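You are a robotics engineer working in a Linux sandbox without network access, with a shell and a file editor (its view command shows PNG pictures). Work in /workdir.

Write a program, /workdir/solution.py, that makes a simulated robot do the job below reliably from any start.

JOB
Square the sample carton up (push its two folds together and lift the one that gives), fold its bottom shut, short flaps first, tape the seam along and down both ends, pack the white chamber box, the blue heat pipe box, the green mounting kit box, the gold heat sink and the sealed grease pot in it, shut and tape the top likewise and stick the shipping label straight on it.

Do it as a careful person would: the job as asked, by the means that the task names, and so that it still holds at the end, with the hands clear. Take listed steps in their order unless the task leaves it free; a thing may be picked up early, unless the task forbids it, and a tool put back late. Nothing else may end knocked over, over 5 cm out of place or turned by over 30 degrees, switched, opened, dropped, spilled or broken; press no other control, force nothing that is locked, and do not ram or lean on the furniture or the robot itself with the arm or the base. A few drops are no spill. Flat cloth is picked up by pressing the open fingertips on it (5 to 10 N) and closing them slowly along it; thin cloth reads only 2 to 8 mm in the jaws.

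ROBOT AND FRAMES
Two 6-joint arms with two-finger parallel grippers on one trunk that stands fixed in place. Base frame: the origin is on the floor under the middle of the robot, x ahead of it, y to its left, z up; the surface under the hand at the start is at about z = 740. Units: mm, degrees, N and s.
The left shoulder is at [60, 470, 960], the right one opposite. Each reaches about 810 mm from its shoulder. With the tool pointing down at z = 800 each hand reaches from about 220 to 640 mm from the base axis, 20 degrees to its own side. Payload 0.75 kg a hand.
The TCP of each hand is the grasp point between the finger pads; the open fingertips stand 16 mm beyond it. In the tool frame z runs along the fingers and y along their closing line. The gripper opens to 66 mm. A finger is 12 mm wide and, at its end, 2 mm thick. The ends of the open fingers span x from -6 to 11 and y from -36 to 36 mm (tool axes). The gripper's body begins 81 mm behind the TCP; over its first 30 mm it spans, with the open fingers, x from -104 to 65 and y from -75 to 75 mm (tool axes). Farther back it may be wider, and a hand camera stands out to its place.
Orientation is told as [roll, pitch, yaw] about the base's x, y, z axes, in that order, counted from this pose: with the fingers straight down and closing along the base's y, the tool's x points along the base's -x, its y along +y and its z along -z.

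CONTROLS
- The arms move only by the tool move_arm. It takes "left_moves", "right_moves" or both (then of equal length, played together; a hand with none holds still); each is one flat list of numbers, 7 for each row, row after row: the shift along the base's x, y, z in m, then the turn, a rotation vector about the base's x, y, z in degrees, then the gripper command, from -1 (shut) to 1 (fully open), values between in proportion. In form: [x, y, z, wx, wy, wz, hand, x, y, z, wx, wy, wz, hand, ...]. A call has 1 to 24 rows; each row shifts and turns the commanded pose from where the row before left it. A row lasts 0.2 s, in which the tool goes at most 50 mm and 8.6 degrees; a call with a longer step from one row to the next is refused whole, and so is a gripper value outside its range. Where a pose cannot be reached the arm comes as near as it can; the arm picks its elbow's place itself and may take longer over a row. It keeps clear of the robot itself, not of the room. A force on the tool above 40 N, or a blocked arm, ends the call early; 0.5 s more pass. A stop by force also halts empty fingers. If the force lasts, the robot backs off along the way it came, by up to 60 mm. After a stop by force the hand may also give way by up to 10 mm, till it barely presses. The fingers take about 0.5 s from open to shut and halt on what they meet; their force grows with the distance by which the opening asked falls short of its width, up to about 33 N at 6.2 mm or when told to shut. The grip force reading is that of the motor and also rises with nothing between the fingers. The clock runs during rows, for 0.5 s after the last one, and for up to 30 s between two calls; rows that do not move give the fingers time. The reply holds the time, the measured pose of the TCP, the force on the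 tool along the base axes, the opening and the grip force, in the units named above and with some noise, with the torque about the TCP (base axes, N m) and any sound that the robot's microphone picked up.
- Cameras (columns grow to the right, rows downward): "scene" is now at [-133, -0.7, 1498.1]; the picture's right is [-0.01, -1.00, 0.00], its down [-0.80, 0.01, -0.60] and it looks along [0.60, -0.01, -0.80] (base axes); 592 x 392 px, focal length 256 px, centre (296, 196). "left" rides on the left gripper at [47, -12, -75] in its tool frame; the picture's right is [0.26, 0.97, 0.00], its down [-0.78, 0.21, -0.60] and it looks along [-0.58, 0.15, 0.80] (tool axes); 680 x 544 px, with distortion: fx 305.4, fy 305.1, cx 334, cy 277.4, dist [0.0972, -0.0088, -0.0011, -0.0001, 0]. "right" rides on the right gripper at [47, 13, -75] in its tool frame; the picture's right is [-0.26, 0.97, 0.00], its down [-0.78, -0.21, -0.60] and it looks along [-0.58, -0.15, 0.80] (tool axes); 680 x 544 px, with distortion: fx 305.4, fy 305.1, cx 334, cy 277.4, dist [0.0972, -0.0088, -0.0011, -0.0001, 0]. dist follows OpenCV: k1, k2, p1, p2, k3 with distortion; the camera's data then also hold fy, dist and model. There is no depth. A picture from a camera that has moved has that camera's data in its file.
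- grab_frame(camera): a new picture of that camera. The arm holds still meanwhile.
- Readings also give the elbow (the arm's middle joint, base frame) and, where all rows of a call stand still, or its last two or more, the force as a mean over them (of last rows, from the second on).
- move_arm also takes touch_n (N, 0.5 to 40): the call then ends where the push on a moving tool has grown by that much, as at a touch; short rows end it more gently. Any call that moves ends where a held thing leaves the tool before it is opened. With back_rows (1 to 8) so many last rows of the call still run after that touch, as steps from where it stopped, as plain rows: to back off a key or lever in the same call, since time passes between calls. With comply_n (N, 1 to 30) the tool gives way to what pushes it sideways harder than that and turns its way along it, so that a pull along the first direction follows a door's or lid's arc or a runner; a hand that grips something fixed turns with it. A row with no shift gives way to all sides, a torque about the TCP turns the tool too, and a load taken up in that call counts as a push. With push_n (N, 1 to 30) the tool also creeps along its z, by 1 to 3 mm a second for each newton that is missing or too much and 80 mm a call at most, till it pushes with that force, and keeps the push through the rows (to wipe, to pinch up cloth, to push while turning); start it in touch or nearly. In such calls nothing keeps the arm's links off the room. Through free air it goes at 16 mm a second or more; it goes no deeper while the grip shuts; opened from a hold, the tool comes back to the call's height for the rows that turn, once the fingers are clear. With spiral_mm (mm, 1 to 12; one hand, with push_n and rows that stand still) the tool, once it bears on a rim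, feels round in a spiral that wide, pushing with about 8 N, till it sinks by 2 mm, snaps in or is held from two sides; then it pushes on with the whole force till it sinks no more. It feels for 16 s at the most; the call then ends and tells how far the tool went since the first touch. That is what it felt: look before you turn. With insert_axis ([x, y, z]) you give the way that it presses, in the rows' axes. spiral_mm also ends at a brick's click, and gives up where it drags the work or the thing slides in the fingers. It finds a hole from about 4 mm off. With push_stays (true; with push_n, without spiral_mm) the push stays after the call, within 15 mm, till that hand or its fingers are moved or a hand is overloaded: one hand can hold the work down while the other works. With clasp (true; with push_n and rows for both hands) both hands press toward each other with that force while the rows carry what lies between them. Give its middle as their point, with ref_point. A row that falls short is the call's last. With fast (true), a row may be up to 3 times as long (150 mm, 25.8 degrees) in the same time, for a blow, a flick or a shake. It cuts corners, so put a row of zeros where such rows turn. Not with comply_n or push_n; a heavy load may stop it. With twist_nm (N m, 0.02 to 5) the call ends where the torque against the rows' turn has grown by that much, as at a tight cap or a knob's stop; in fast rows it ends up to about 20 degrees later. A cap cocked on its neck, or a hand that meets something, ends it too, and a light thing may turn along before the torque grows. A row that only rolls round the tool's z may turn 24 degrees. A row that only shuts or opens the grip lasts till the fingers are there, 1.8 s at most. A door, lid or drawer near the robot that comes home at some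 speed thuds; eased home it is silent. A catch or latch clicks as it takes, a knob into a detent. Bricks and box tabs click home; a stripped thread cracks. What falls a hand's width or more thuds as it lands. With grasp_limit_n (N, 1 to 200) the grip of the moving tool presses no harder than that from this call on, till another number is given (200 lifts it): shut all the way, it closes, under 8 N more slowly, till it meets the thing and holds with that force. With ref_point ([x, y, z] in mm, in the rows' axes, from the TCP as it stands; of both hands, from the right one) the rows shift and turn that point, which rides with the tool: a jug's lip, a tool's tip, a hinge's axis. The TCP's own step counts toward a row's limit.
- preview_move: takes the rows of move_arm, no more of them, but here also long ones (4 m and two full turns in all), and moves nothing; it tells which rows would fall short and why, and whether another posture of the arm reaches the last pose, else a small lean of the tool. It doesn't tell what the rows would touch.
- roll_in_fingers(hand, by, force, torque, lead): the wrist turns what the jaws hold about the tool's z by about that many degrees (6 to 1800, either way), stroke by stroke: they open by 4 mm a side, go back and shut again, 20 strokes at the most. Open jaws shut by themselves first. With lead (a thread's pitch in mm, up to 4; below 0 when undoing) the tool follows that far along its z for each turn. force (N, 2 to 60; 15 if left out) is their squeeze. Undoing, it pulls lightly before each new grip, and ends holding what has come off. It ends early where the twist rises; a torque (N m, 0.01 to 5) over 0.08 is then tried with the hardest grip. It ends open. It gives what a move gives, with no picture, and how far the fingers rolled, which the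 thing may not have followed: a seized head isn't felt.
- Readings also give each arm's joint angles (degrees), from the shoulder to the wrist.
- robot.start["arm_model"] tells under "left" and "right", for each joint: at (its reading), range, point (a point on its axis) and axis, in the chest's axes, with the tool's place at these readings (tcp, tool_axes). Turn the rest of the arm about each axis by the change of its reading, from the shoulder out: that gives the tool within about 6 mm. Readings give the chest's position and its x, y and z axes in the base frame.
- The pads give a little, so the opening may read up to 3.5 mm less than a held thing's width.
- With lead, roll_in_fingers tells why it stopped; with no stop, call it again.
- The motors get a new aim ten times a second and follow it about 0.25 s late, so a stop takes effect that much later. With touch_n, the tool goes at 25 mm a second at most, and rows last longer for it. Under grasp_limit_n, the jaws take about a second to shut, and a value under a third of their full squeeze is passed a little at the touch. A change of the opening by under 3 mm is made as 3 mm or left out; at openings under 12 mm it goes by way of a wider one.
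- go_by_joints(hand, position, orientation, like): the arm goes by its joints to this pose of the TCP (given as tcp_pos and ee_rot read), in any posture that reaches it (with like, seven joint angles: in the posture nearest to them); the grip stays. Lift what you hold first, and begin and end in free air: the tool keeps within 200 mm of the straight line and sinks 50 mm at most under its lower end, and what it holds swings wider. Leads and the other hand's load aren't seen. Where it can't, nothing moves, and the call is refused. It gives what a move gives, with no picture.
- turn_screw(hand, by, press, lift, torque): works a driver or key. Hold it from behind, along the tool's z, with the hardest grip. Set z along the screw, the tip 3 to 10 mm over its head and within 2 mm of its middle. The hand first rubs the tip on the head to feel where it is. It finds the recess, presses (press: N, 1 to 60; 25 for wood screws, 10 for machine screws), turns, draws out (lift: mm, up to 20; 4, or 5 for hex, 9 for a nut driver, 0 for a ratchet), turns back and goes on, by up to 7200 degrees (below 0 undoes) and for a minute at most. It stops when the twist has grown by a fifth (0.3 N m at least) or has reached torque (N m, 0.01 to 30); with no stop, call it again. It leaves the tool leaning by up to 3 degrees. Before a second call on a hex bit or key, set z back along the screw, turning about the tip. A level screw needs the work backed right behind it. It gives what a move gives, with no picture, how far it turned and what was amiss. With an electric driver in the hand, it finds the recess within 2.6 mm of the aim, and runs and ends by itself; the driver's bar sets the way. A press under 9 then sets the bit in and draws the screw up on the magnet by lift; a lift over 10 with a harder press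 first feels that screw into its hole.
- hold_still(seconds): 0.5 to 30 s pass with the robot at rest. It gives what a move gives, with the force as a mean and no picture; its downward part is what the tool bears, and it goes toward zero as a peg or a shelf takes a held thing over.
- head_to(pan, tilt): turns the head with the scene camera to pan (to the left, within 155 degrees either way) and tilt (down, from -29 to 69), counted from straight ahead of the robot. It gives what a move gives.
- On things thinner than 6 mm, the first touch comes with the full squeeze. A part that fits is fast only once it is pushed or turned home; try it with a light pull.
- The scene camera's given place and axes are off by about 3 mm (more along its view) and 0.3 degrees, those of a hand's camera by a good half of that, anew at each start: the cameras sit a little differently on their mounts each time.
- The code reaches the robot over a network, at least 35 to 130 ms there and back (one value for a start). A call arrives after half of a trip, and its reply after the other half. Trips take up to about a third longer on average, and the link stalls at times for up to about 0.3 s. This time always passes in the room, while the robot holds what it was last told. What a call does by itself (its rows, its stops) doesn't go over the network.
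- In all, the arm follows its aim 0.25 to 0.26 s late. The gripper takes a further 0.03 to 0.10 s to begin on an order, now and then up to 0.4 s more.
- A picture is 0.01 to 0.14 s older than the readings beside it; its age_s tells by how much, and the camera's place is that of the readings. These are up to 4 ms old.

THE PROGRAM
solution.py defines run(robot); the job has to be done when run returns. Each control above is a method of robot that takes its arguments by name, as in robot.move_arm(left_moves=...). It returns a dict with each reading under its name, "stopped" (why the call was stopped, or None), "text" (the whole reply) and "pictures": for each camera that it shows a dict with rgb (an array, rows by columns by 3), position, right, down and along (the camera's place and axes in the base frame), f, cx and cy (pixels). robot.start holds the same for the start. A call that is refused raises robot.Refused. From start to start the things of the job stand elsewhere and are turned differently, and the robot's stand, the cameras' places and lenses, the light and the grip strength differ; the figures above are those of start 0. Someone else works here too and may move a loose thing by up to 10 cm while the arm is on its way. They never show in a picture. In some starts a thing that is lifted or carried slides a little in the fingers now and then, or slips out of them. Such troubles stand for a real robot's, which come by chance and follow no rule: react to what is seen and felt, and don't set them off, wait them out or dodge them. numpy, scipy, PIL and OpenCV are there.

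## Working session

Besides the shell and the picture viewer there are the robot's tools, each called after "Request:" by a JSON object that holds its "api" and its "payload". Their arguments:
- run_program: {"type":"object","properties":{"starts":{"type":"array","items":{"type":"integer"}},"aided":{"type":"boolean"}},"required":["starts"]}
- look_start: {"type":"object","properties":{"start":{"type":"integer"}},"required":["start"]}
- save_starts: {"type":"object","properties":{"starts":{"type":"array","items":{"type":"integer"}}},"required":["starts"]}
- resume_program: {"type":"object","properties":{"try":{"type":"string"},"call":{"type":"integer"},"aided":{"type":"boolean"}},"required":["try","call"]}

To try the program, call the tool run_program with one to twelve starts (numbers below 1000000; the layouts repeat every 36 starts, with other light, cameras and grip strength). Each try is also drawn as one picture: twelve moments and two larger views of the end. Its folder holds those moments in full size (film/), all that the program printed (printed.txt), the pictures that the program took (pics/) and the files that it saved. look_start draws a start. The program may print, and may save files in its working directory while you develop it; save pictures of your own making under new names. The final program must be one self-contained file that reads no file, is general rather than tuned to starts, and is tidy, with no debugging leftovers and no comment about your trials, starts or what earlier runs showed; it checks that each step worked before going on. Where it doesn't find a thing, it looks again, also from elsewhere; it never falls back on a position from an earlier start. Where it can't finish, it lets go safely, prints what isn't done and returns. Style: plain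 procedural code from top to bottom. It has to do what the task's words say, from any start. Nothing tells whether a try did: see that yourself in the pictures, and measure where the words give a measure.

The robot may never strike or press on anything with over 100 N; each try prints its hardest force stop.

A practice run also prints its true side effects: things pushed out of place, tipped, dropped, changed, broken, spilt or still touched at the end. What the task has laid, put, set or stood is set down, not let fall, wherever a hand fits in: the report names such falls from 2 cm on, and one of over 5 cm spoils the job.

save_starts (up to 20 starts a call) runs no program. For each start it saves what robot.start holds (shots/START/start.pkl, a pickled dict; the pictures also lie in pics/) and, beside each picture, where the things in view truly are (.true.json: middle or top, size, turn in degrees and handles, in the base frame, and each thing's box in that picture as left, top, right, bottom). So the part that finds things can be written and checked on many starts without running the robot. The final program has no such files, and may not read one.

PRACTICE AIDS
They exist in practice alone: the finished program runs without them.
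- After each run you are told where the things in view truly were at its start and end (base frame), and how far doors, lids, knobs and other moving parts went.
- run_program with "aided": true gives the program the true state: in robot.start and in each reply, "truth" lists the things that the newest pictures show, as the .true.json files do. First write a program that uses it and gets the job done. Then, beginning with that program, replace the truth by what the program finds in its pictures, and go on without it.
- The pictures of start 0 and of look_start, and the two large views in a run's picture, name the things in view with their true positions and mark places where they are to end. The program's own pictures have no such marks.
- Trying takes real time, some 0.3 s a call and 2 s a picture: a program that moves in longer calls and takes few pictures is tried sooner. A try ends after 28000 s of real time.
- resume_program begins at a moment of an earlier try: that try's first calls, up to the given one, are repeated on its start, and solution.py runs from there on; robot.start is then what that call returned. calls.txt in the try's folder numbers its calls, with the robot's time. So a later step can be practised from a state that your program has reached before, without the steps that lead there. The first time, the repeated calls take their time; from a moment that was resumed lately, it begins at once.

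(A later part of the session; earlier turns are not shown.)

```bash
cd /workdir/dev && cat nav.py devx.py sq.py tp.py e10.py
```

```text
HAND_BALLS = np.array([(x, y, -96, 19) for x in (-11, 11) for y in (-62, -31, 0, 31, 62)] + [(-86, 0, -113, 27), (-60, 0, -112, 22), (-35, 0, -112, 20), (47, -10, -90, 21), (47, 10, -90, 21), (0, 0, -130, 37), (0, 0, -165, 37), (0, 0, -200, 37)], float)
FINGER_BALLS = np.array([(2.5, 2, 10, 6.5), (2.5, 4, -2, 8), (2.5, 6, -16, 10), (2.5, 8, -34, 13), (2.5, 12, -57, 18)], float)
def block(low, high): return (A(*low) + A(*high)) / 2, np.eye(3), (A(*high) - A(*low)) / 2
ROOM = {'table': [block((-400, -900, 600), (1400, 900, TABLE))], 'robot': [block((-420, -640, 700), (177, 640, 833)), block((-300, -60, 800), (-110, 60, 1600))]}
def turned(axis, degrees):
    c, s = np.cos(np.radians(degrees)), np.sin(np.radians(degrees)); M = np.zeros((len(c), 3, 3)); i, j = (axis + 1) % 3, (axis + 2) % 3
    M[:, axis, axis] = 1; M[:, i, i] = M[:, j, j] = c; M[:, j, i] = s; M[:, i, j] = -s
    return M
def balls(h, Q, jaw=None, fingers=True):
    """Balls that cover the arm and what it holds, for each row of joint angles: their middles and radii."""
    Q = np.atleast_2d(Q); jaw = S['jaw'][h] if jaw is None else jaw
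    R2 = turned(2, Q[:, 0]) @ turned(1, Q[:, 1]); R3 = R2 @ turned(1, Q[:, 2]); R6 = R3 @ turned(2, Q[:, 3]) @ turned(1, Q[:, 4]) @ turned(2, Q[:, 5])
    elbow = shoulder(h) + R2 @ A(59.55, 0, 300); wrist = elbow + 300 * R3[:, :, 2]; finger = FINGER_BALLS + A(0, jaw / 2, 0, 0)
    own = np.vstack([HAND_BALLS] + [finger, finger * A(1, -1, 1, 1), S['held'][h]] * fingers)
    hand = wrist[:, None] + (own[:, :3] + A(0, 0, 199.7)) @ R6.transpose(0, 2, 1)
    arm = np.stack([elbow + (wrist - elbow) * t for t in np.linspace(0, 0.86, 7)] + [shoulder(h) + (elbow - shoulder(h)) * t for t in (0.4, 0.6, 0.8)], 1)
    return np.concatenate([hand, arm], 1), np.r_[own[:, 3], [34] * 10]
def box_gap(P, boxes):
    C, B, H = (np.array(v) for v in zip(*boxes))
    d = np.abs((P.reshape(1, -1, 3) - C[:, None]) @ B) - H[:, None]
    return (np.linalg.norm(np.maximum(d, 0), axis=-1) + np.minimum(d.max(-1), 0)).min(0).reshape(P.shape[:-1])
def arms_gap(one, other):
    (P, r), (U, s) = one, other
    return (np.linalg.norm(P[:, :, None] - U[:, None], axis=-1) - r[:, None] - s).min((1, 2))
def obstacles(*but): return [b for name, boxes in {**ROOM, **S['things']}.items() if name not in but for b in boxes]
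def clearance(h, Q, boxes, jaw=None, fingers=True):
    P, r = balls(h, Q, jaw, fingers)
    return (box_gap(P, boxes) - r).min(1)
def other(h): return HANDS[h == 'left']
def joint_rows(h, corners):
    """Joint angles, a row apart, on straight lines between the corners."""
    out = []
    for a, b in zip(corners, corners[1:]):
        P = balls(h, np.linspace(a, b, 7), fingers=False)[0]; R = [fk(h, q) for q in np.linspace(a, b, 7)]
        n = max([np.abs(b - a).max() / 12] + [6 * max(np.linalg.norm(u[0] - v[0]) / 45, np.linalg.norm(rvof(u[1] @ v[1].T)) / 7.8) for u, v in zip(R, R[1:])])
        out += list(np.linspace(a, b, int(n) + 2)[1:])
    return out
def route(h, end, beside, jaw):
    """Corners of a short way by the joints that keeps clear of all things and of the other arm at the given angles."""
    start = S['goal'][h]; boxes = obstacles(); rival = balls(other(h), beside); dice = np.random.default_rng(1); weight = A(1, 1.2, 0.8, 0.4, 0.5, 0.3)
    def gaps(Q):
        mine = balls(h, Q, jaw)
        return np.minimum((box_gap(mine[0], boxes) - mine[1]).min(1), arms_gap(mine, rival) - 10)
    near = np.minimum(gaps([start, end]) - 2, 25)
    def free(a, b):
        Q = np.linspace(a, b, int(np.abs((b - a) * weight).sum() / 2.5) + 3)
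        wanted = np.minimum(*(np.minimum(25, g + 0.8 * np.abs((Q - q) * weight).sum(1)) for g, q in zip(near, (start, end))))
        return np.all(gaps(Q) >= wanted)
    if free(start, end): return [start, end]
    trees = [[[start]], [[end]]]
    for tries in range(400):
        side = tries % 2; tree = trees[side]; spread = min(1, 0.25 + tries / 80); root = tree[dice.integers(len(tree)) if tries > 60 else 0]
        via = root[-1] + (trees[1 - side][0][0] - root[-1]) * dice.uniform(0, 0.7) + spread * (A(SIDE[h] * -8, -22, 0, 0, 0, 0) + dice.normal(size=6) * A(16, 14, 20, 18, 18, 18))
        via = np.clip(via, (-120, -70, 30, -170, -100, -170), (120, 65, 150, 170, 118, 170)); via[4] = np.sign(root[-1][4]) * max(22, abs(via[4]))
        if not free(root[-1], via): continue
        tree.append(root + [via])
        for mate in sorted(trees[1 - side], key=lambda w: np.abs((w[-1] - via) * weight).sum() + 30 * len(w))[:3]:
            if free(via, mate[-1]):
                way = tree[-1] + mate[::-1]
                return way[::-1] if side else way
    raise Trouble(f'the {h} hand finds no free way')
def travel(wait=1, **goals):
    """Brings the hands through free air to their goals: (position, rotation, jaw) or (joint angles, jaw)."""
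    ends = {h: g[0] if len(g[0]) == 6 else solve(h, g[0], g[1]) for h, g in goals.items()}
    def rows(h, beside):
        jaw = goals[h][-1]; S['trim'][h] = np.zeros(3)
        return [(q, jaw) for q in joint_rows(h, route(h, ends[h], beside, max(S['jaw'][h], jaw or 0))) + [ends[h]] * wait]
    if len(goals) == 2 and all(ends[h][4] * S['goal'][h][4] > 0 for h in goals):
        paths = {h: rows(h, PARKED[other(h)]) for h in goals}; n = max(len(p) for p in paths.values())
        gap = arms_gap(*(balls(h, [p[min(i, len(p) - 1)][0] for i in range(n)]) for h, p in paths.items()))
        if gap.min() >= min(30, gap[0] - 2, gap[-1] - 2): return play(paths)
    for h in sorted(goals, key=lambda h: -arms_gap(balls(h, ends[h]), balls(other(h), S['goal'][other(h)]))[0]):
        path = rows(h, S['goal'][other(h)]); bend = np.array([q[4] for q, _ in path]) * np.sign(S['goal'][h][4])
        if bend[-1] < 0:
            first, last = np.argmax(bend < 10), np.argmax(bend < max(-12, bend[-1] + 0.01))
            if not ((first == 0 or play({h: path[:first]})) and jump(h, path[last][0])): return False
            path = path[last:]
        if not play({h: path}): return False
    return True
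PARKED = {h: A(SIDE[h] * 20, -25, 115, 0, 75, SIDE[h] * 20) for h in HANDS}
def park(*hands): return travel(**{h: (PARKED[h], None if S['load'][h][1] else 66) for h in hands})
np.set_printoptions(suppress=True, linewidth=220, precision=1)
CALLS = []; LOG = open('log.txt', 'w')
def log(*a): print(' '.join(str(v) for v in ['[%d]' % (len(CALLS) + S.get('call0', 0))] + [np.round(v, 2).tolist() if isinstance(v, np.ndarray) else round(v, 2) if isinstance(v, float) else v for v in a]).replace(',', '').replace('.0 ', ' ').replace('.0]', ']'), file=LOG, flush=True)
class Spy:
    def __init__(s, robot): s.r = robot; s.start = robot.start; s.Refused = robot.Refused
    def __getattr__(s, name):
        def call(**kw):
            r = getattr(s.r, name)(**kw)
            if 'truth' in r: S['truth'] = {t['name']: t for t in r['truth']}
            if name != 'preview_move':
                CALLS.append((name, {k: v for k, v in kw.items()}, {k: v for k, v in r.items() if k not in ('pictures', 'text')}, pickle.loads(pickle.dumps({k: S.get(k) for k in ('aim', 'goal', 'offset', 'fix')}))))
                if r['stopped']: log('STOP', r['stopped'])
                extra = [l for l in r['text'].splitlines() if not any(l.startswith(k) for k in ('time_s', 'left_', 'right_', 'chest', 'head pan', 'left joints', 'right joints', 'taken', 'stops so far'))]
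                if extra and not r['stopped']: log('TEXT', ' | '.join(extra)[:300])
            return r
        return call
def start_no(): return int(os.getcwd().split('start')[-1].split('_')[0])
def show(tag, *hands):
    for h in hands:
        p, R = pose(h); g, G = goal(h)
        log(tag, h[0], 'p', p.round(0), 'err', (p - g).round(1), rvof(R @ G.T).round(1), 'F', force(h), 'w', width(h), 'q', joints(h).round(0))
def carton_truth(tag=''):
    T = S.get('truth', {}); c = T.get('sample carton')
    log(tag, 'carton', (c['centre'], c['yaw'], c['tilt']) if c else None, {n[14:].replace(' flap', '').replace('bottom', 'b').replace('top', 't'): t['now'] for n, t in T.items() if 'now' in t})
def checkpoint(name):
    n = len(CALLS) + S.get('call0', 0)
    pickle.dump({**{k: v for k, v in S.items() if k != 'robot'}, 'call0': n}, open(f'ck_{name}.pkl', 'wb')); log('CHECKPOINT', name, os.path.basename(os.getcwd()), n)
def restore(robot, run, name):
    S.update(pickle.load(open(f'/workdir/runs/{run}/ck_{name}.pkl', 'rb'))); S['robot'] = robot; S.setdefault('things', {}); S.setdefault('held', {h: np.zeros((0, 4)) for h in HANDS})
def cached(robot):
    """skip the calibration: take it from an earlier run on the same layout"""
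    import glob
    begin(robot); anchor('left'); anchor('right'); park(*HANDS); S['reply'] = robot.head_to(pan=0, tilt=52)
    n = start_no(); fs = sorted(glob.glob(f'/workdir/runs/*_start{n}/ck_cal.pkl')); fs = [f for f in fs if f.split('/')[3] >= '007'] or sorted(glob.glob(f'/workdir/runs/*_start{n % 36}/ck_cal.pkl'))
    K = pickle.load(open(fs[-1], 'rb')); S['offset'] = K['offset']; S['flat'] = K['flat']
    if fs[-1].split('/')[3].endswith(f'start{n}'): S['fix'] = K['fix']
    for h in HANDS: S['goal'][h] = S['goal'][h] + S['offset'][h]
    return S['flat']
def now(*names): return [S['truth'].get('sample carton ' + n, {}).get('now') for n in names]
def brief(tag, *hands): log(tag, *[v for h in hands for v in (h[0], (pose(h)[0] - goal(h)[0]).round().astype(int), force(h).round().astype(int))])
def run(robot):
    watchdog(WATCH)
    try: main(Spy(robot))
    except Trouble as e: log('TROUBLE', e); traceback.print_exc(file=LOG); print('TROUBLE', e)
    finally: pickle.dump(CALLS, open('calls.pkl', 'wb'))
def true_things():
    for n, t in S['truth'].items():
        if 'size' in t and 'carton' not in n:
            if 'label' in n: S['things']['feeder'] = [(A(*t['centre']) + Rz(t['yaw']) @ A(0, 14, -38), Rz(t['yaw']), A(60, 72, 38))]
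            elif 'tape' not in n or 'gun' in n: S['things'][n.split()[0]] = [(A(*t['centre']), Rz(t['yaw']), A(*t['size']) / 2)]
    S['things']['leaflet'] = [(A(760, 0, 873), Ry(20), A(12, 300, 150))]
def st(tag):
    T = S['truth']; c = T.get('sample carton', {})
    brief(f"{tag} ang {angle_now()} C {c.get('centre')} {c.get('yaw')} {c.get('tilt')} {now(*[w + S.get('end', ' bottom') + ' flap' for w in ('left', 'right', 'front', 'back')]) if c.get('tilt', 0) > 45 else ''}", *HANDS)
def angle_now():
    l, b, r = now('left wall', 'back wall', 'right wall'); return l if l is not None else r if r is not None else 180 - b if b is not None else 90
def see(lying=False):
    look('scene'); c = S['truth']['sample carton']; t = angle_now(); R = Rz(c['yaw']) @ Rx(90 * lying); st('see'); true_things()
    f = [[a or 0 for a in now(*[w + e + ' flap' for w in ('front', 'right', 'back', 'left')])] for e in (' top', ' bottom')]
    p = A(*c['centre']) - R @ carton_boards(t, np.zeros((2, 4)))[0][0]; S['things']['carton'] = placed(carton_boards(t, f), p, R)
    return p, R, t
def cs(a): return np.cos(np.radians(a)), np.sin(np.radians(a))
def tag(t): S['tag'] = t
def track(options=None, **poses): return play({h: through(h, p) for h, p in poses.items()}, **(options or {}))
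def shifted(g, v, jaw=None): return g[0] + v, g[1], g[2] if jaw is None and len(g) > 2 else jaw
def backed(g, by, jaw=None): return shifted(g, -by * g[1][:, 2], jaw)
def at_tip(tip, R, jaw, x=2.5, y=0): return tip - R @ A(x, y, 16), R, jaw
def leaning(out, tilt, jaw_line=None):
    """A hand that points down and leans towards out; without jaw_line its big camera is on the upper side."""
    z = -out * cs(tilt)[1] - UP * cs(tilt)[0]
    return frame(z, x=out - UP * 0.1) if jaw_line is None else frame(z, y=jaw_line)
def reach(**ways):
    """Brings each hand to the first of its poses, in a wrist posture that suits all of them."""
    ends = {h: plan(h, poses)[0] for h, poses in ways.items()}
    for h, Q in ends.items():
        if Q is None: raise Trouble(f'the {h} hand cannot follow the way from {np.round(ways[h][0][0])}')
    return travel(**{h: (Q[0], ways[h][0][2]) for h, Q in ends.items()})
def dense(poses, step=30):
    out = [poses[0]]
    for b in poses[1:]: out += line(out[-1], b, rows_for(out[-1], b, step))
    return out
def open_up(flat, height=10, over=121):
    e = Rz(flat[2]) @ A(1, 0, 0); a = np.cross(UP, e); c = A(flat[0], flat[1], TABLE) - 20 * a; gap = 40
    def stop(out, z, tilt=18): return at_tip(c - (205 + out) * e + z * UP, leaning(-e, tilt), 50, -3)
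    def fork(tip, tilt=25):
        R = frame(-e * cs(tilt)[1] - UP * cs(tilt)[0], x=-a)
        return at_tip(tip, R, gap, 2.5, np.sign(R[:, 1] @ e) * gap / 2)
    def beside(out, z): return fork(c + (205 + out) * e + z * UP)
    def arc(t):
        tilt = np.interp(t, (20, 60, 100, 160), (25, 40, 40, 10)); (ct, st_), (cw, sw) = cs(t), cs(max(t, 90 - tilt))
        fold = c + (35 + 170 * ct) * e + (4 + 170 * st_) * UP
        seat = CARD * (e * st_ - UP * ct) - (e * cw + UP * sw) * (gap * cs(tilt)[1] - CARD * (1 + ct)) / sw
        return fork(fold + seat * np.interp(t, (10, 35), (0, 1)) + np.interp(t, (9, 25, 50, 70), (22, 13, 2, 0)) * unit(c - 205 * e - fold), tilt)
    tag('over'); swing(wait=1, right=beside(14, 70), left=stop(12, 70))
    go(step=20, right=beside(14, 15), left=stop(12, 18)); settle(*HANDS)
    tag('down'); go(step=7, wait=1, right=beside(14, -5), left=stop(12, 2)); felt = pose('right')[0][2] - beside(14, 0)[0][2]; st(f'table {felt:.1f}')
    c2 = felt * UP
    go(step=9, wait=1, right=beside(12, felt + height)); miss = pose('right')[0][2] - goal('right')[0][2]; st('level')
    S['trim']['right'][2] -= miss
    go(step=6, right=beside(-19, felt + height), left=stop(-5, 3)); st('touch')
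    tag('lift'); track(right=[shifted(arc(t), c2) for t in (3.5, 5, 7, 9, 12)]); st('12')
    track(right=[shifted(arc(t), c2) for t in (15, 19, 24)]); st('24')
    def pressed(t): return shifted(arc(t), c2 - np.interp(t, (66, 84, 95, 120), (0, 3, 3, 0)) * UP)
    T = (30, 36, 42, 48, 54, 60, 66, 72, 78, 84, 88)
    track(right=[pressed(t) for t in T], left=[stop(np.interp(t, (30, 50, 88), (-5, -3, 1)), np.interp(t, (30, 88), (4, 13)), np.interp(t, (24, 88), (18, 44))) for t in T]); st('88')
    tag('bend'); track(left=[shifted(goal('left'), -e * u + UP * v) for u, v in ((8, 3), (18, 14), (35, 40), (60, 80), (85, 120), (110, 160), (140, 190))]); st('left off')
    track(right=[pressed(t) for t in list(np.linspace(88, over, 10)[1:]) + [over] * S.get('dwell', 2)]); st('over')
    track(right=[shifted(arc(t), c2 + 2 * UP) for t in np.linspace(over, 104, 7)[1:]] + [shifted(arc(t), d * UP) for t, d in ((98, 6), (93, 12), (88, 24), (85, 45), (85, 80))])
def flap_frame(carton, i):
    """Middle of the hinge of the flap on wall i, with its axes: along the hinge, inward, out of the tube."""
    p, R, angle = carton; mid, B, size = carton_boards(angle, np.zeros((2, 4)))[3 * i]
    return p + R @ (mid + size[2] * UP), R @ B
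def pinch(carton, i, along, lean, jaw=None, depth=11):
    """The hand that holds flap i by its free edge; lean is towards the end of the hinge that has its sign."""
    H, B = flap_frame(carton, i); side = np.sign(lean) * B[:, 0]
    return H + along * B[:, 0] + (FLAP - depth) * B[:, 2], frame(-B[:, 2] * cs(abs(lean))[0] - side * cs(abs(lean))[1], x=S.get('flip', 1) * side), jaw
def stages(keys, step=30):
    """Poses of the carton, as (middle, rotation, angle), through the given ones."""
    out = [keys[0]]
    for a, b in zip(keys, keys[1:]):
        turn = rvof(b[1] @ a[1].T); n = int(max(np.linalg.norm(b[0] - a[0]) / step, (np.linalg.norm(turn) + abs(b[2] - a[2])) / 6.5)) + 1
        out += [(a[0] + (b[0] - a[0]) * t, rv(turn * t) @ a[1], a[2] + (b[2] - a[2]) * t) for t in np.arange(1, n + 1) / n]
    return out
def steer(keys, grips, name):
    """Takes the carton by two flaps, leads it through the key poses and lets go."""
    way = stages(keys); ways = {}
    for h, g in grips.items():
        held = [pinch(c, *g) for c in way]; out0, out1 = way[0][1][:, 2], way[-1][1][:, 2]
        ways[h] = [shifted(held[0], out0 * 42 - held[0][1][:, 2] * 15, 56)] + held + [shifted(held[-1], out1 * 48, 56)]
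    tag(name + ' reach'); reach(**ways); settle(*HANDS)
    tag(name + ' grip'); go(step=15, wait=1, **{h: w[1] for h, w in ways.items()}); jaws(left=0, right=0, wait=3); st(f"gripped {width('left')} {width('right')}")
    tag(name); track(**{h: w[2:-1] + w[-2:-1] for h, w in ways.items()}); st(f"led {width('left')} {width('right')}")
    jaws(left=56, right=56, wait=3); go(step=20, **{h: w[-1] for h, w in ways.items()}); st('free')
def standing(x, y, yaw, up=0, angle=90): return A(x, y, TABLE + FLAP + HALF[0] + up), Rz(yaw), angle
def clasp(keys, grips, name, squeeze=7):
    """Takes the carton between both hands by two walls, leads it through the key poses and lets go."""
    way = stages(keys); ways = {}; touch = {}
    for h, (n, w, lean, offset) in grips.items():
        half = np.abs(n) @ A(LONG, WIDE, 0) / 2 + CARD
        def hand(carton, off): return riding(carton, wall_hand(n, w, lean, -1, n * (half + off) + offset))
        ways[h] = [shifted(hand(way[0], 40), 70 * UP), hand(way[0], 22)] + [hand(c, -squeeze) for c in way] + [hand(way[-1], 6), hand(way[-1], 25), shifted(hand(way[-1], 45), 70 * UP)]
    tag(name + ' reach'); reach(**ways); go(wait=1, **{h: w[1] for h, w in ways.items()}); settle(*HANDS)
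    tag(name + ' grip'); go(step=7, wait=1, **{h: w[2] for h, w in ways.items()}); st('clasped')
    tag(name); track(**{h: w[3:7] for h, w in ways.items()}); st('lifted'); track(**{h: w[7:-3] + w[-4:-3] for h, w in ways.items()}); st('led')
    track(**{h: dense(w[-3:]) for h, w in ways.items()}); st('free')
def stand_up(carton, place):
    p, R, angle = carton; end = standing(*place); yaw = np.degrees(np.arctan2(R[1, 0], R[0, 0]))
    keys = [(p, R, 90), (p + 40 * UP, R, 90), ((p + end[0]) / 2 * A(1, 1, 0) + 922 * UP, Rz((yaw + place[2]) / 2) @ Rx(45), 90), standing(*place, 20), standing(*place, 10), standing(*place, 4), standing(*place, -2)]
    clasp(keys, {h: (A(SIDE[h], 0, 0), A(0, -0.9, 0.436), 6, A(0, 35, 0)) for h in HANDS}, 'stand', S.get('squeeze', 14))
def flap_tip(carton, i, angle, radius, along=0, off=0):
    H, B = flap_frame(carton, i); c, s = cs(angle)
    return H + along * B[:, 0] + radius * (B[:, 2] * c + B[:, 1] * s) + (CARD / 2 + off) * (B[:, 2] * s - B[:, 1] * c)
def rest(seconds): S['reply'] = S['robot'].hold_still(seconds=seconds)
def fold_short(carton, top=153):
    def hand(h, t, off=0):
        return at_tip(flap_tip(carton, 2 - int(SIDE[h]), t, np.interp(t, (0, 90, 120, 160), (58, 47, 47, 55)), 0, off), leaning(SIDE[h] * carton[1][:, 0], np.interp(t, (0, 80, 125, 160), (52, 40, 36, 8))), 0, np.interp(t, (35, 60), (-3, 8)))
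    ways = {h: [shifted(hand(h, 0, 25), 50 * UP), hand(h, 0, 25), hand(h, 0, 8)] + [hand(h, t) for t in np.linspace(8, top, 15)] for h in HANDS}
    tag('short reach'); reach(**ways); settle(*HANDS)
    tag('short'); track(**{h: dense(w) for h, w in ways.items()}); rest(4); st('folded')
    track(**{h: [hand(h, t) for t in np.linspace(top, 75, 7)[1:]] + [backed(hand(h, 75), d) for d in (30, 70)] for h in HANDS}); st('released')
def fold_long(carton):
    e = carton[1][:, 0]
    def hand(h, t, off=0):
        return at_tip(flap_tip(carton, 1 - int(SIDE[h]), t, 58, 14, off + 2), leaning(SIDE[h] * e, 45), 0, 5)
    ways = {h: [shifted(hand(h, 0, 30), 62 * UP), hand(h, 0, 30), hand(h, 0, 8)] + [hand(h, t) for t in (8, 19, 30, 41, 52, 63, 74, 84, 92, 97)] for h in HANDS}
    tag('long reach'); reach(**ways); settle(*HANDS)
    tag('long'); track(**{h: dense(w) for h, w in ways.items()}); rest(4); st('folded')
    track(**{h: [hand(h, t) for t in (80, 65, 50, 40)] + [shifted(hand(h, 40), d * UP) for d in (25, 50)] for h in HANDS}); st('released')
def wall_hand(n, w, lean, camera, spot):
    """Carton frame: both open fingertips on the wall at spot, whose normal is n; the fingers lean towards w."""
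    R = frame(-n * cs(lean)[0] + w * cs(lean)[1], x=-camera * w - camera * n * 0.5)
    return spot - R @ A(8 if camera > 0 else -3, 0, 16), R
def riding(carton, hand, jaw=66): return carton[0] + carton[1] @ hand[0], carton[1] @ hand[1], jaw
ROLLER, GRIP = A(141, -52, 0), A(-38, -17, -2)
GUN_BALLS = np.array([(x, -17, 0, 15) for x in (-140, -115, -90, -65)] + [(33 + 30 * c, 8 + 30 * s, 0, 30) for c, s in map(cs, range(0, 360, 60))] + [(100, -30, 0, 30), (128, -42, 0, 29)], float)
def gun_grip(gun, lean=-12, roll=0, twist=0): return gun[0] + gun[1] @ GRIP, gun[1] @ Rz(twist) @ Rx(roll) @ Ry(-lean) @ DOWN @ Rz(180), 50
def carry(h, thing, shape, kg):
    """Notes that the hand holds a thing, given as (middle, rotation) in the tool's frame."""
    S['in hand'] = thing; S['load'][h] = thing[0], kg; S['held'][h] = np.column_stack([thing[0] + shape[:, :3] @ thing[1].T, shape[:, 3]])
def holding(p, R):
    """The pose of the hand that puts the held thing at p, R."""
    T = R @ S['in hand'][1].T; return p - T @ S['in hand'][0], T, 0
def take_gun(gun):
    grip = max((gun_grip(gun, -12, r, t) for r in (0, -4, 4) for t in (0, -3, 3, -6, 6)), key=lambda g: min(2, plan('right', [shifted(g, 110 * UP), g])[1])); tag('gun reach'); reach(right=[shifted(grip, 80 * UP), grip]); settle('right')
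    tag('gun'); go(step=20, wait=1, right=grip); jaws(right=0, wait=4); S['things'].pop('red')
    carry('right', (grip[1].T @ (gun[0] - grip[0]), grip[1].T @ gun[1]), GUN_BALLS, 0.35)
    go(step=12, wait=2, right=shifted(grip, 110 * UP, 0))
def gun_at(carton, x, z, rise, y=0):
    """The roller's middle at x, z of the carton, the handle raised by that angle from the way of the stroke."""
    p, R = carton[:2]; G = R @ np.column_stack([A(0, 0, -1), A(1, 0, 0), A(0, -1, 0)]) @ Rz(90 - rise)
    return holding(p + R @ A(x, y, z) - G @ ROLLER, G)
TOP, END = HALF[0] + CARD / 2, (LONG + CARD) / 2
def stroke(carton, press=6, leg=62):
    r = 12 - press
    start = [gun_at(carton, END + r + d, TOP - 45, 104) for d in (45, 25, 12, 6, 0)]
    up = [gun_at(carton, END + r, TOP - 45 * t, 104) for t in (0.8, 0.6, 0.4, 0.2)] + [gun_at(carton, END + r * cs(a)[0], TOP + r * cs(a)[1], 104 - a / 12) for a in (0, 45, 90)]
    rise = lambda x: np.interp(x, (-END, -70, 70, END), (30, 40, 84, 96))
    first, along = ([gun_at(carton, x, TOP + r, rise(x)) for x in xs] for xs in ((108, 94, 80), np.linspace(80, -END, 15)[1:]))
    down = [gun_at(carton, -END - r * cs(a)[1], TOP + r * cs(a)[0], 30 - a / 15) for a in (45, 90)] + [gun_at(carton, -END - r, TOP - leg * t, 24) for t in (0.2, 0.4, 0.6, 0.8, 1)]
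    cut = [gun_at(carton, -END - r, TOP - leg, a) for a in (30, 36, 42, 48)]
    return start, up + first, along, down, cut, [gun_at(carton, -END - r - d, TOP - leg + u, 48) for d, u in ((8, 0), (20, 5), (35, 25), (45, 70))]
def across(carton, z):
    p, R = carton[:2]; return at_tip(p + R @ A(-75, 0, TOP + z), leaning(-R[:, 0], 25), 66, 8)
def aside(carton, z):
    p, R = carton[:2]; return at_tip(p + R @ A(0, 60, TOP + z), leaning(R[:, 1], 40), 66, 8)
def tape(carton, press=6):
    parts = stroke(carton, press)
    tag('hold reach'); reach(left=[across(carton, 75)]); settle('left')
    tag('hold'); go(step=12, wait=1, left=across(carton, -12)); st('held')
    tag('tape reach'); reach(right=[shifted(parts[0][0], 40 * UP)] + sum(parts, [])); go(wait=2, right=parts[0][0]); measure_gun(); settle('right'); parts = stroke(carton, press)
    tag('start'); track(right=parts[0] + parts[0][-1:] * 2); peek('start'); track(right=parts[1]); peek('up')
    tag('change'); go(step=15, left=across(carton, 25)); go(left=shifted(aside(carton, 25), 15 * carton[1][:, 1])); go(step=12, wait=1, left=aside(carton, -14)); peek('changed')
    for name, part in zip(('along', 'down', 'cut', 'off'), parts[2:]): tag(name); track(right=part); peek(name)
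    go(step=15, left=aside(carton, 60)); peek('free')
WATCH = 1200
def measure_gun():
    g = S['truth'].get('red tape gun')
    if g is None: return log('gun unseen')
    p, R = pose('right'); v = R.T @ (A(*g['centre']) - g['handles'][0]); piv = np.degrees(np.arctan2(v[2], v[0])); side = np.degrees(np.arctan2(-v[1], np.hypot(v[0], v[2]))) - 10.3
    G = Rx(180) @ Ry(piv) @ Rz(side); c = R.T @ (A(*g['centre']) - p); log('gun', piv, side, c.round(), 'grip', (G.T @ -c).round(), width('right'))
    if S['tag'] in ('gun', 'tape reach'): carry('right', (c, G), GUN_BALLS, 0.35)
def peek(t): look('scene'); st(t); measure_gun()
def pipeline():
    carton = see(); fold_short(carton); carton = see()
    c = (345, -50, -25); steer([carton, (carton[0] + 10 * UP, *carton[1:]), standing(*c, 10), standing(*c, -1)], {'left': (2, 25, 42), 'right': (0, 25, 42)}, 'yaw'); carton = see(); checkpoint('yawed')
    fold_long(carton); carton = see(); checkpoint('long')
    S['things']['red'] = [(A(369, -481, 769), Rz(10), A(154, 62, 29))]; take_gun((A(369, -481, 769), Rz(10))); look('right'); carton = see(); S['things'].pop('red', 0); measure_gun(); checkpoint('gun')
    tape(carton); park('left'); look('left'); look('scene'); log(list(S['truth']))
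def main(robot):
    restore(robot, '014_start108', 'stood'); pipeline()
```

```bash
cd /workdir/dev && cat vis.py dv.py dry.py t.py dog.py; cat ../runs/016_start108/log.txt
```

```text
from scipy.ndimage import map_coordinates
TABLE = 740.0
LONG, WIDE, CARD, FLAP = 240.0, 170.0, 3.9, 86.3
HALF = (50.7, 46.8, 50.7, 46.8)
def carton_boards(angle, flaps):
    """Walls and flaps as (middle, axes, half sizes). Carton frame: x along the first long wall, z from bottom to top."""
    u = A(np.cos(np.radians(angle)), np.sin(np.radians(angle)), 0)
    ex, ez = A(1, 0, 0), A(0, 0, 1)
    boards = []
    lift = CARD * max(0.0, u[0]) / 2
    for i, (along, mid, length) in enumerate(((ex, -u * WIDE / 2 - A(0, lift, 0), LONG), (u, ex * LONG / 2 - A(0, lift, 0), WIDE), (-ex, u * WIDE / 2 + A(0, lift, 0), LONG), (-u, -ex * LONG / 2 + A(0, lift, 0), WIDE))):
        inward = np.cross(ez, along)
        boards.append((mid, np.column_stack([along, inward, ez]), A(length / 2 + (0 if angle < 30 else CARD / 2), CARD / 2, HALF[i])))
        for end, sign in enumerate((-1, 1)):
            a = np.radians(flaps[end][i]); out = sign * ez * np.cos(a) + inward * np.sin(a)
            boards.append((mid + sign * ez * HALF[i] + out * FLAP / 2, np.column_stack([along, np.cross(out, along), out]), A(length / 2 - CARD, CARD / 2, FLAP / 2)))
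    return boards
def placed(boards, p, R): return [(p + R @ c, R @ B, s) for c, B, s in boards]
def edge_marks(boards, gap):
    marks = []
    for i, (c, B, s) in enumerate(boards):
        for k in range(3):
            if s[k] < 5: continue
            n = max(2, int(2 * s[k] / gap))
            for a in (-1, 1):
                for b in (-1, 1):
                    v = np.zeros((n, 5)); v[:, 0] = i; v[:, 1] = k
                    v[:, 2 + k] = (np.arange(n) + 0.5) / n * 2 - 1; v[:, 2 + (k + 1) % 3] = a; v[:, 2 + (k + 2) % 3] = b
                    marks.append(v)
    return np.vstack(marks)
def mark_points(boards, marks):
    C, B, H = (np.array(v) for v in zip(*boards)); i = marks[:, 0].astype(int)
    return C[i] + np.einsum('nij,nj->ni', B[i], H[i] * marks[:, 2:]), B[i, :, marks[:, 1].astype(int)]
def first_hit(boards, origin, D):
    C, B, H = (np.array(v) for v in zip(*boards))
    o = np.einsum('bij,bi->bj', B, origin - C)[:, None]; d = np.einsum('bij,ni->bnj', B, D); d[np.abs(d) < 1e-9] = 1e-9
    t1, t2 = (-H[:, None] - o) / d, (H[:, None] - o) / d
    lo, hi = np.minimum(t1, t2).max(2), np.maximum(t1, t2).min(2)
    lo = np.where((lo <= hi) & (lo > 0), lo, np.inf)
    return lo.min(0), lo.argmin(0)
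def prepare(cam):
    f = cv2.GaussianBlur(cam['rgb'].astype(np.float32), (0, 0), 0.7)
    r, b, light = f[..., 0], f[..., 2], f.max(2)
    grey = (light > 90) & (light < 248) & (r < 1.45 * b) & (b < 1.3 * r)
    cast = np.median(r[grey] / b[grey]) if grey.sum() > 100 else 1.1
    cam['warm'] = r - cast * b
    cam['share'] = cam['warm'] / (r + 12)
    cam['light'] = light
    cam['dark'] = 0.3 * np.percentile(light, 90)
    return cam
def outline(cam, boards, marks):
    P, T = mark_points(boards, marks); D = P - cam['p']; far = np.linalg.norm(D, axis=1, keepdims=True)
    uv = project(cam, P); h, w = cam['light'].shape
    keep = (uv[:, 0] > 3) & (uv[:, 0] < w - 4) & (uv[:, 1] > 3) & (uv[:, 1] < h - 4) & (D @ cam['R'][:, 2] > 0.45 * far[:, 0])
    P, T, D, far, uv, marks = P[keep], T[keep], D[keep], far[keep], uv[keep], marks[keep]
    N = np.cross(D / far, T); size = np.linalg.norm(N, axis=1, keepdims=True); N = N / np.maximum(size, 1e-6)
    hit = [np.isfinite(first_hit(boards, cam['p'], D + N * s)[0]) for s in (0.25, -0.25, 6, -6)]
    N = N * np.where(hit[0], -1, 1)[:, None]
    keep = (hit[0] != hit[1]) & np.where(hit[0], ~hit[3], ~hit[2]) & (size[:, 0] > 0.25)
    t = project(cam, P + T) - uv; n = np.column_stack([t[:, 1], -t[:, 0]]); n /= np.linalg.norm(n, axis=1, keepdims=True) + 1e-9
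    n *= np.sign(((project(cam, P + N) - uv) * n).sum(1))[:, None]
    return marks[keep], uv[keep], n[keep]
def find_edges(cam, uv, n, reach):
    s = np.arange(-reach - 4, reach + 4.1, 0.5); at = uv[:, None] + n[:, None] * s[:, None]
    warm, share, light = (map_coordinates(cam[k], [at[..., 1], at[..., 0]], order=1, mode='constant', cval=0) for k in ('warm', 'share', 'light'))
    m = len(s); i = np.arange(8, m - 8)
    good = (share[:, i - 5] > 0.22) & (share[:, i - 8] > 0.22) & (share[:, i + 7] < 0.6 * share[:, i - 6]) & (share[:, i + 7] < 0.25) & (light[:, i + 7] > cam['dark']) & (warm[:, i - 5] > 12)
    a, b, c = (warm[:, i + j - 2] - warm[:, i + j + 2] for j in (-1, 0, 1))
    score = np.where(good & (b >= a) & (b >= c), b * (1 - 0.3 * np.abs(s[i]) / reach), 0)
    at = np.arange(len(uv)), score.argmax(1)
    return score[at] > 4, s[i][at[1]] + 0.25 * (a - c)[at] / np.minimum((a - 2 * b + c)[at], -1e-6)
def fit_outline(scene, x0, spread, reaches, gap=14, start=None):
    """scene(x) gives the cameras and the boards; x is fitted so that the outline lies on the card's edge."""
    x = np.array(x0 if start is None else start, float); spread = np.asarray(spread, float)
    marks = edge_marks(scene(x)[1], gap)
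    for reach in reaches:
        cams, boards = scene(x); found = []; total = 0
        for cam in cams:
            m, uv, n = outline(cam, boards, marks); total += len(m)
            ok, s = find_edges(cam, uv, n, reach) if len(m) else (np.zeros(0, bool), np.zeros(0))
            found.append((m[ok], (uv + n * s[:, None])[ok], n[ok]))
        def miss(x):
            cams, boards = scene(x)
            return np.concatenate([((project(cam, mark_points(boards, m)[0]) - uv) * n).sum(1) for cam, (m, uv, n) in zip(cams, found)])
        e = miss(x)
        if len(e) < 8: return x, 0, 9.0, total
        J = np.column_stack([(miss(x + d) - e) / 0.01 for d in np.diag(spread) * 0.01]); step = np.zeros(len(x)); soft = max(0.6, reach / 4)
        for _ in range(6):
            w = 1 / (1 + ((e + J @ step) / soft) ** 2) / (2 * soft) ** 2
            step = np.linalg.solve(J.T @ (J * w[:, None]) + np.eye(len(x)), -J.T @ (w * e) - (x - x0) / spread)
        x = x + step * spread
    e = miss(x)
    return x, int((np.abs(e) < 1.5).sum()), float(np.median(np.abs(e))), total
def flat_pose(x, y, yaw):
    return A(x, y, TABLE + 6.9), Rz(yaw) @ Rx(90)
import json,glob,re,sys
for f in ('kin','vis'): exec(open(f'/workdir/dev/{f}.py').read())
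def load(f):
    j=json.load(open(f[:-4]+'.json')); j['rgb']=cv2.imread(f)[:,:,::-1]; return prepare(camera_of(j))
def truth(st):
    T={}
    for c in ('scene','left','right'):
        for t in json.load(open(f'/workdir/shots/{st%36}/pics/000_{c}.true.json'))['things']: T[t['name']]=t
    return T
def draw(cam,boards,sc=1,reach=3):
    im=cv2.resize(cam['rgb'][:,:,::-1],None,fx=sc,fy=sc)
    m,uv,n=outline(cam,boards,edge_marks(boards,8))
    if len(m):
        ok,s=find_edges(cam,uv,n,reach)
        for u,o in zip(uv,ok): cv2.circle(im,tuple(np.round((u+0.5)*sc-0.5).astype(int)),1,(0,255,0) if o else (0,0,255),-1)
    return im
def sheet(name,ims,cols):
    ims=list(ims); h=max(i.shape[0] for i in ims); w=max(i.shape[1] for i in ims)
    ims=[cv2.copyMakeBorder(i,0,h-i.shape[0],0,w-i.shape[1],0) for i in ims]
    while len(ims)%cols: ims.append(ims[0]*0)
    cv2.imwrite(f'/workdir/v/{name}.png',np.vstack([np.hstack(ims[i:i+cols]) for i in range(0,len(ims),cols)]))
np.set_printoptions(suppress=True,linewidth=200,precision=2)
exec(open('/workdir/dev/mot.py').read())
def log(*a): print(*a)
def calls(run): return pickle.load(open(f'/workdir/runs/{run}/calls.pkl','rb'))
def run_cams(run, fixed=True):
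    """cameras of a run in order, as look() gave them: (call index, cam)"""
    fs=[f for f in sorted(glob.glob(f'/workdir/runs/{run}/pics/*.png')) if not f.split('/')[-1].startswith('000')]
    C=calls(run); out=[]; last=None
    n=sum(c[0]=='grab_frame' for c in C); fs=fs[len(fs)-n:]
    for i,(name,kw,r,st) in enumerate(C):
        if name!='grab_frame': last=r; continue
        f=fs[len(out)]; h=kw['camera']; assert h in f.split('/')[-1]
        raw=load(f); raw['name']=h; raw['file']=f; raw['truth']={t['name']:t for t in r.get('truth',[])}; raw['reply']=last; raw['state']=st
        if h!='scene' and last is not None:
            raw['q']=joints_of(last,h); p,R=fk(h,raw['q']); raw['mount']=(R.T@(raw['p']-p),R.T@raw['R'])
        raw['told']=(raw['p'],raw['R'])
        out.append(corrected(raw,st['offset'].get(h),st['fix'][h]) if fixed and (h=='scene' or last is not None) else raw)
    return out
"""dry run: exec solution pieces with a kinematic stand-in; reports joint trouble and collisions"""
import sys,os,json
exec(open('/workdir/dev/dv.py').read()); exec(open('/workdir/dev/nav.py').read())
def lib(*fs):
    for f in fs: exec(open(f'/workdir/dev/{f}.py').read(),globals())
def things_of(T):
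    B={}
    for n,t in T.items():
        if 'size' in t and 'carton' not in n:
            if 'label' in n: B['feeder']=[(A(*t['centre'])+Rz(t['yaw'])@A(0,14,-38),Rz(t['yaw']),A(60,72,38))]
            else: B[n.split()[0]]=[(A(*t['centre']),Rz(t['yaw']),A(*t['size'])/2)]
    B['leaflet']=[(A(760,0,873),Ry(20),A(12,300,150))]
    return B
def layout(st):
    T=truth(st); l=T['sample carton left wall']; yaw=T['sample carton inside']['yaw']
    return np.r_[A(*l['centre'][:2])+120*(Rz(yaw)@A(1,0,0))[:2],yaw],things_of(T)
TRACE=[]
def play(paths,**o):
    n=max(len(p) for p in paths.values())
    for i in range(n):
        for h,p in paths.items():
            q,j=p[min(i,len(p)-1)]; S['goal'][h]=q
            if j is not None: S['jaw'][h]=j
        TRACE.append((S.get('tag'),dict(S['goal']),dict(S['jaw']),dict(S['things']),dict(S['held'])))
    return True
def jump(h,q): return play({h:[(q,None)]})
def pose(h): return goal(h)
def dry_begin(things={}):
    TRACE.clear(); S.update(offset={h:np.zeros(6) for h in HANDS},jaw={h:66 for h in HANDS},goal=dict(PARKED),trim={h:np.zeros(3) for h in HANDS},load={h:(0,0) for h in HANDS},tag='',things=dict(things),held={h:np.zeros((0,4)) for h in HANDS})
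def report(but=(),fingers=False):
    tags=[]
    for x in TRACE:
        if x[0] not in tags: tags.append(x[0])
    for t in tags:
        idx=[i for i,x in enumerate(TRACE) if x[0]==t]; o=f'{t:10s} n{len(idx)}'; S['held']=TRACE[idx[-1]][4]; Qs={}
        for h in HANDS:
            Q=Qs[h]=np.array([TRACE[i][1][h] for i in ([idx[0]-1] if idx[0] else [])+idx]); B={**ROOM,**TRACE[idx[-1]][3]}
            m=sorted((clearance(h,Q,b,TRACE[idx[-1]][2][h],fingers).min(),n) for n,b in B.items() if n not in but)
            o+=f" | {h[0]} {Q[-1].round().astype(int).tolist()} q5>{np.abs(Q[:,4]).min():.0f} q3>{Q[:,2].min():.0f} dq{np.abs(np.diff(Q,axis=0)).max() if len(Q)>1 else 0:.0f} {m[0][1]} {m[0][0]:.0f} {m[1][1]} {m[1][0]:.0f}".replace(', ',' ')
        print(o,f"gap {arms_gap(*(balls(h,Qs[h],TRACE[idx[-1]][2][h]) for h in HANDS)).min():.0f}")
def width(h): return 0
def st(t): pass
def checkpoint(n): pass
exec(open('/workdir/dev/dry.py').read()); lib('sq','tp','e10')
flat,B=layout(0); dry_begin(B); S['truth']=truth(0)
def rest(s): pass
def peek(t): pass
def look(n): pass
def log(*a): print(*a)
def measure_gun():
    if S['tag']=='gun':
        c,G=S['in hand']; print(c, np.round(G-Rx(180)@Ry(-12),2).ravel())
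c=standing(345,-50,-25)
seq=iter([(standing(350,0,-90),0,0),(standing(350,0,-90),90,0),(c,90,0),(c,90,54),(c,90,90)])
def see(l=False):
    c,f,g=next(seq); S['things']['carton']=placed(carton_boards(90,[[0]*4,[g,f,g,f]]),*c[:2]); return c
try: pipeline()
except Trouble as x: print(x)
report(fingers=False)
import threading, os, sys, traceback
def watchdog(seconds):
    main = threading.main_thread().ident
    def bark():
        print('WATCHDOG'); traceback.print_stack(sys._current_frames()[main], file=sys.stdout); sys.stdout.flush(); os._exit(3)
    t = threading.Timer(seconds, bark); t.daemon = True; t.start()
[26] see ang 87.3 C [277 2 876] -89 90 [-0 -0 None 0] l [0 0 0] [8 -2 -7] r [0 -2 -3] [7 2 -6]
[29] folded ang 87.7 C [276 0 876] -89 90 [149.1 149.9 None -0.9] l [-1 -3 3] [-6 4 1] r [-2 3 1] [-3 -2 3]
[30] released ang 87.7 C [276 0 876] -89 90 [88.1 88.7 -0.9 -0.9] l [2 0 0] [8 -7 0] r [-1 -2 -5] [7 5 -3]
[31] see ang 87.7 C [276 0 876] -89 90 [88.1 88.7 -0.9 -0.9] l [2 0 0] [8 -7 0] r [-1 -2 -5] [7 5 -3]
[34] gripped 2.5 2.5 ang 87.7 C [278 1 876] -89 90 [88.1 88.7 1.2 0.9] l [0 1 -5] [-4 5 0] r [-4 0 -2] [-4 -4 1]
[35] led 2.5 2.3 ang 91 C [313 -130 878] -25 89 [88 88.6 1.1 0.1] l [0 -1 0] [1 -2 5] r [0 -2 0] [0 0 3]
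[37] free ang 90.8 C [313 -131 876] -25 90 [87.9 88.5 0.4 0.1] l [-2 -1 2] [-1 2 -6] r [1 -1 3] [1 2 -6]
[38] see ang 90.8 C [313 -131 876] -25 90 [87.9 88.5 0.4 0.1] l [-2 -1 2] [-1 2 -6] r [1 -1 3] [1 2 -6]
[38] CHECKPOINT yawed 016_start108 38
[41] folded ang 88.1 C [332 -138 876] -11 90 [90 90 90.3 90.3] l [0 -2 8] [0 -2 12] r [-2 3 8] [4 2 15]
[42] released ang 87.7 C [332 -138 876] -11 90 [89.1 89.1 51.7 51.6] l [0 1 -1] [-1 1 -6] r [1 0 0] [1 2 -4]
[43] see ang 87.7 C [332 -138 876] -11 90 [89.1 89.1 51.7 51.6] l [0 1 -1] [-1 1 -6] r [1 0 0] [1 2 -4]
[43] CHECKPOINT long 016_start108 43
[46] STOP stopped in row 5 (right hand): the force on the tool passed its limit at 40 N (the readings are from after the stop); the commanded pose is now the measured one
[50] see ang 87.7 C [332 -138 876] -11 90 [89.1 89.1 51.7 51.6] l [0 1 5] [-1 0 0] r [0 0 3] [1 -1 -12]
[50] gun 3.24 -0.06 [49 -15 2] grip [-49 -15 -0] 21.7
[50] CHECKPOINT gun 016_start108 50
[52] held ang 87.7 C [332 -140 876] -11 90 [90 90.1 90.2 90.3] l [-1 -5 13] [-2 -9 21] r [1 0 4] [2 0 -10]
[56] gun 3.28 0.04 [46 -27 1] grip [-46 -27 -2] 21.7
[57] STOP stopped in row 4 (right hand): the force on the tool passed its limit at 40 N (the readings are from after the stop); the commanded pose is now the measured one
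[58] start ang 87.7 C [332 -140 876] -11 90 [90 None 89.7 90.2] l [-1 -4 14] [-2 4 4] r [0 0 0] [-11 -3 -4]
[58] gun 3.73 0.01 [44 -28 1] grip [-44 -28 -2] 21.7
[59] STOP stopped in row 3 (right hand): the force on the tool passed its limit at 40 N (the readings are from after the stop); the commanded pose is now the measured one
[60] up ang 87.7 C [332 -140 876] -11 90 [90 None 88.8 89.4] l [-1 -4 14] [-3 7 3] r [0 0 0] [-11 -3 -2]
[60] gun 3.7 1.07 [44 -28 2] grip [-44 -27 -1] 21.7
[64] changed ang 87.7 C [333 -139 876] -11 90 [88.9 89.2 53.1 66.9] l [1 -4 29] [2 0 7] r [1 0 0] [-8 -1 -3]
[64] gun 3.5 0.3 [45 -27 1] grip [-45 -27 -2] 21.7
[65] STOP stopped in row 4 (right hand): the force on the tool passed its limit at 40 N (the readings are from after the stop); the commanded pose is now the measured one
[66] along ang 88.1 C [285 -130 876] -24 90 [88.8 89.2 52.9 66.6] l [-3 -6 28] [-4 4 0] r [0 0 1] [-8 -3 -2]
[66] gun 1.45 -0.2 [45 -26 0] grip [-45 -26 -1] 21.7
[66] TROUBLE the right wrist would have to turn over at [  76.    0. 1040.]
```

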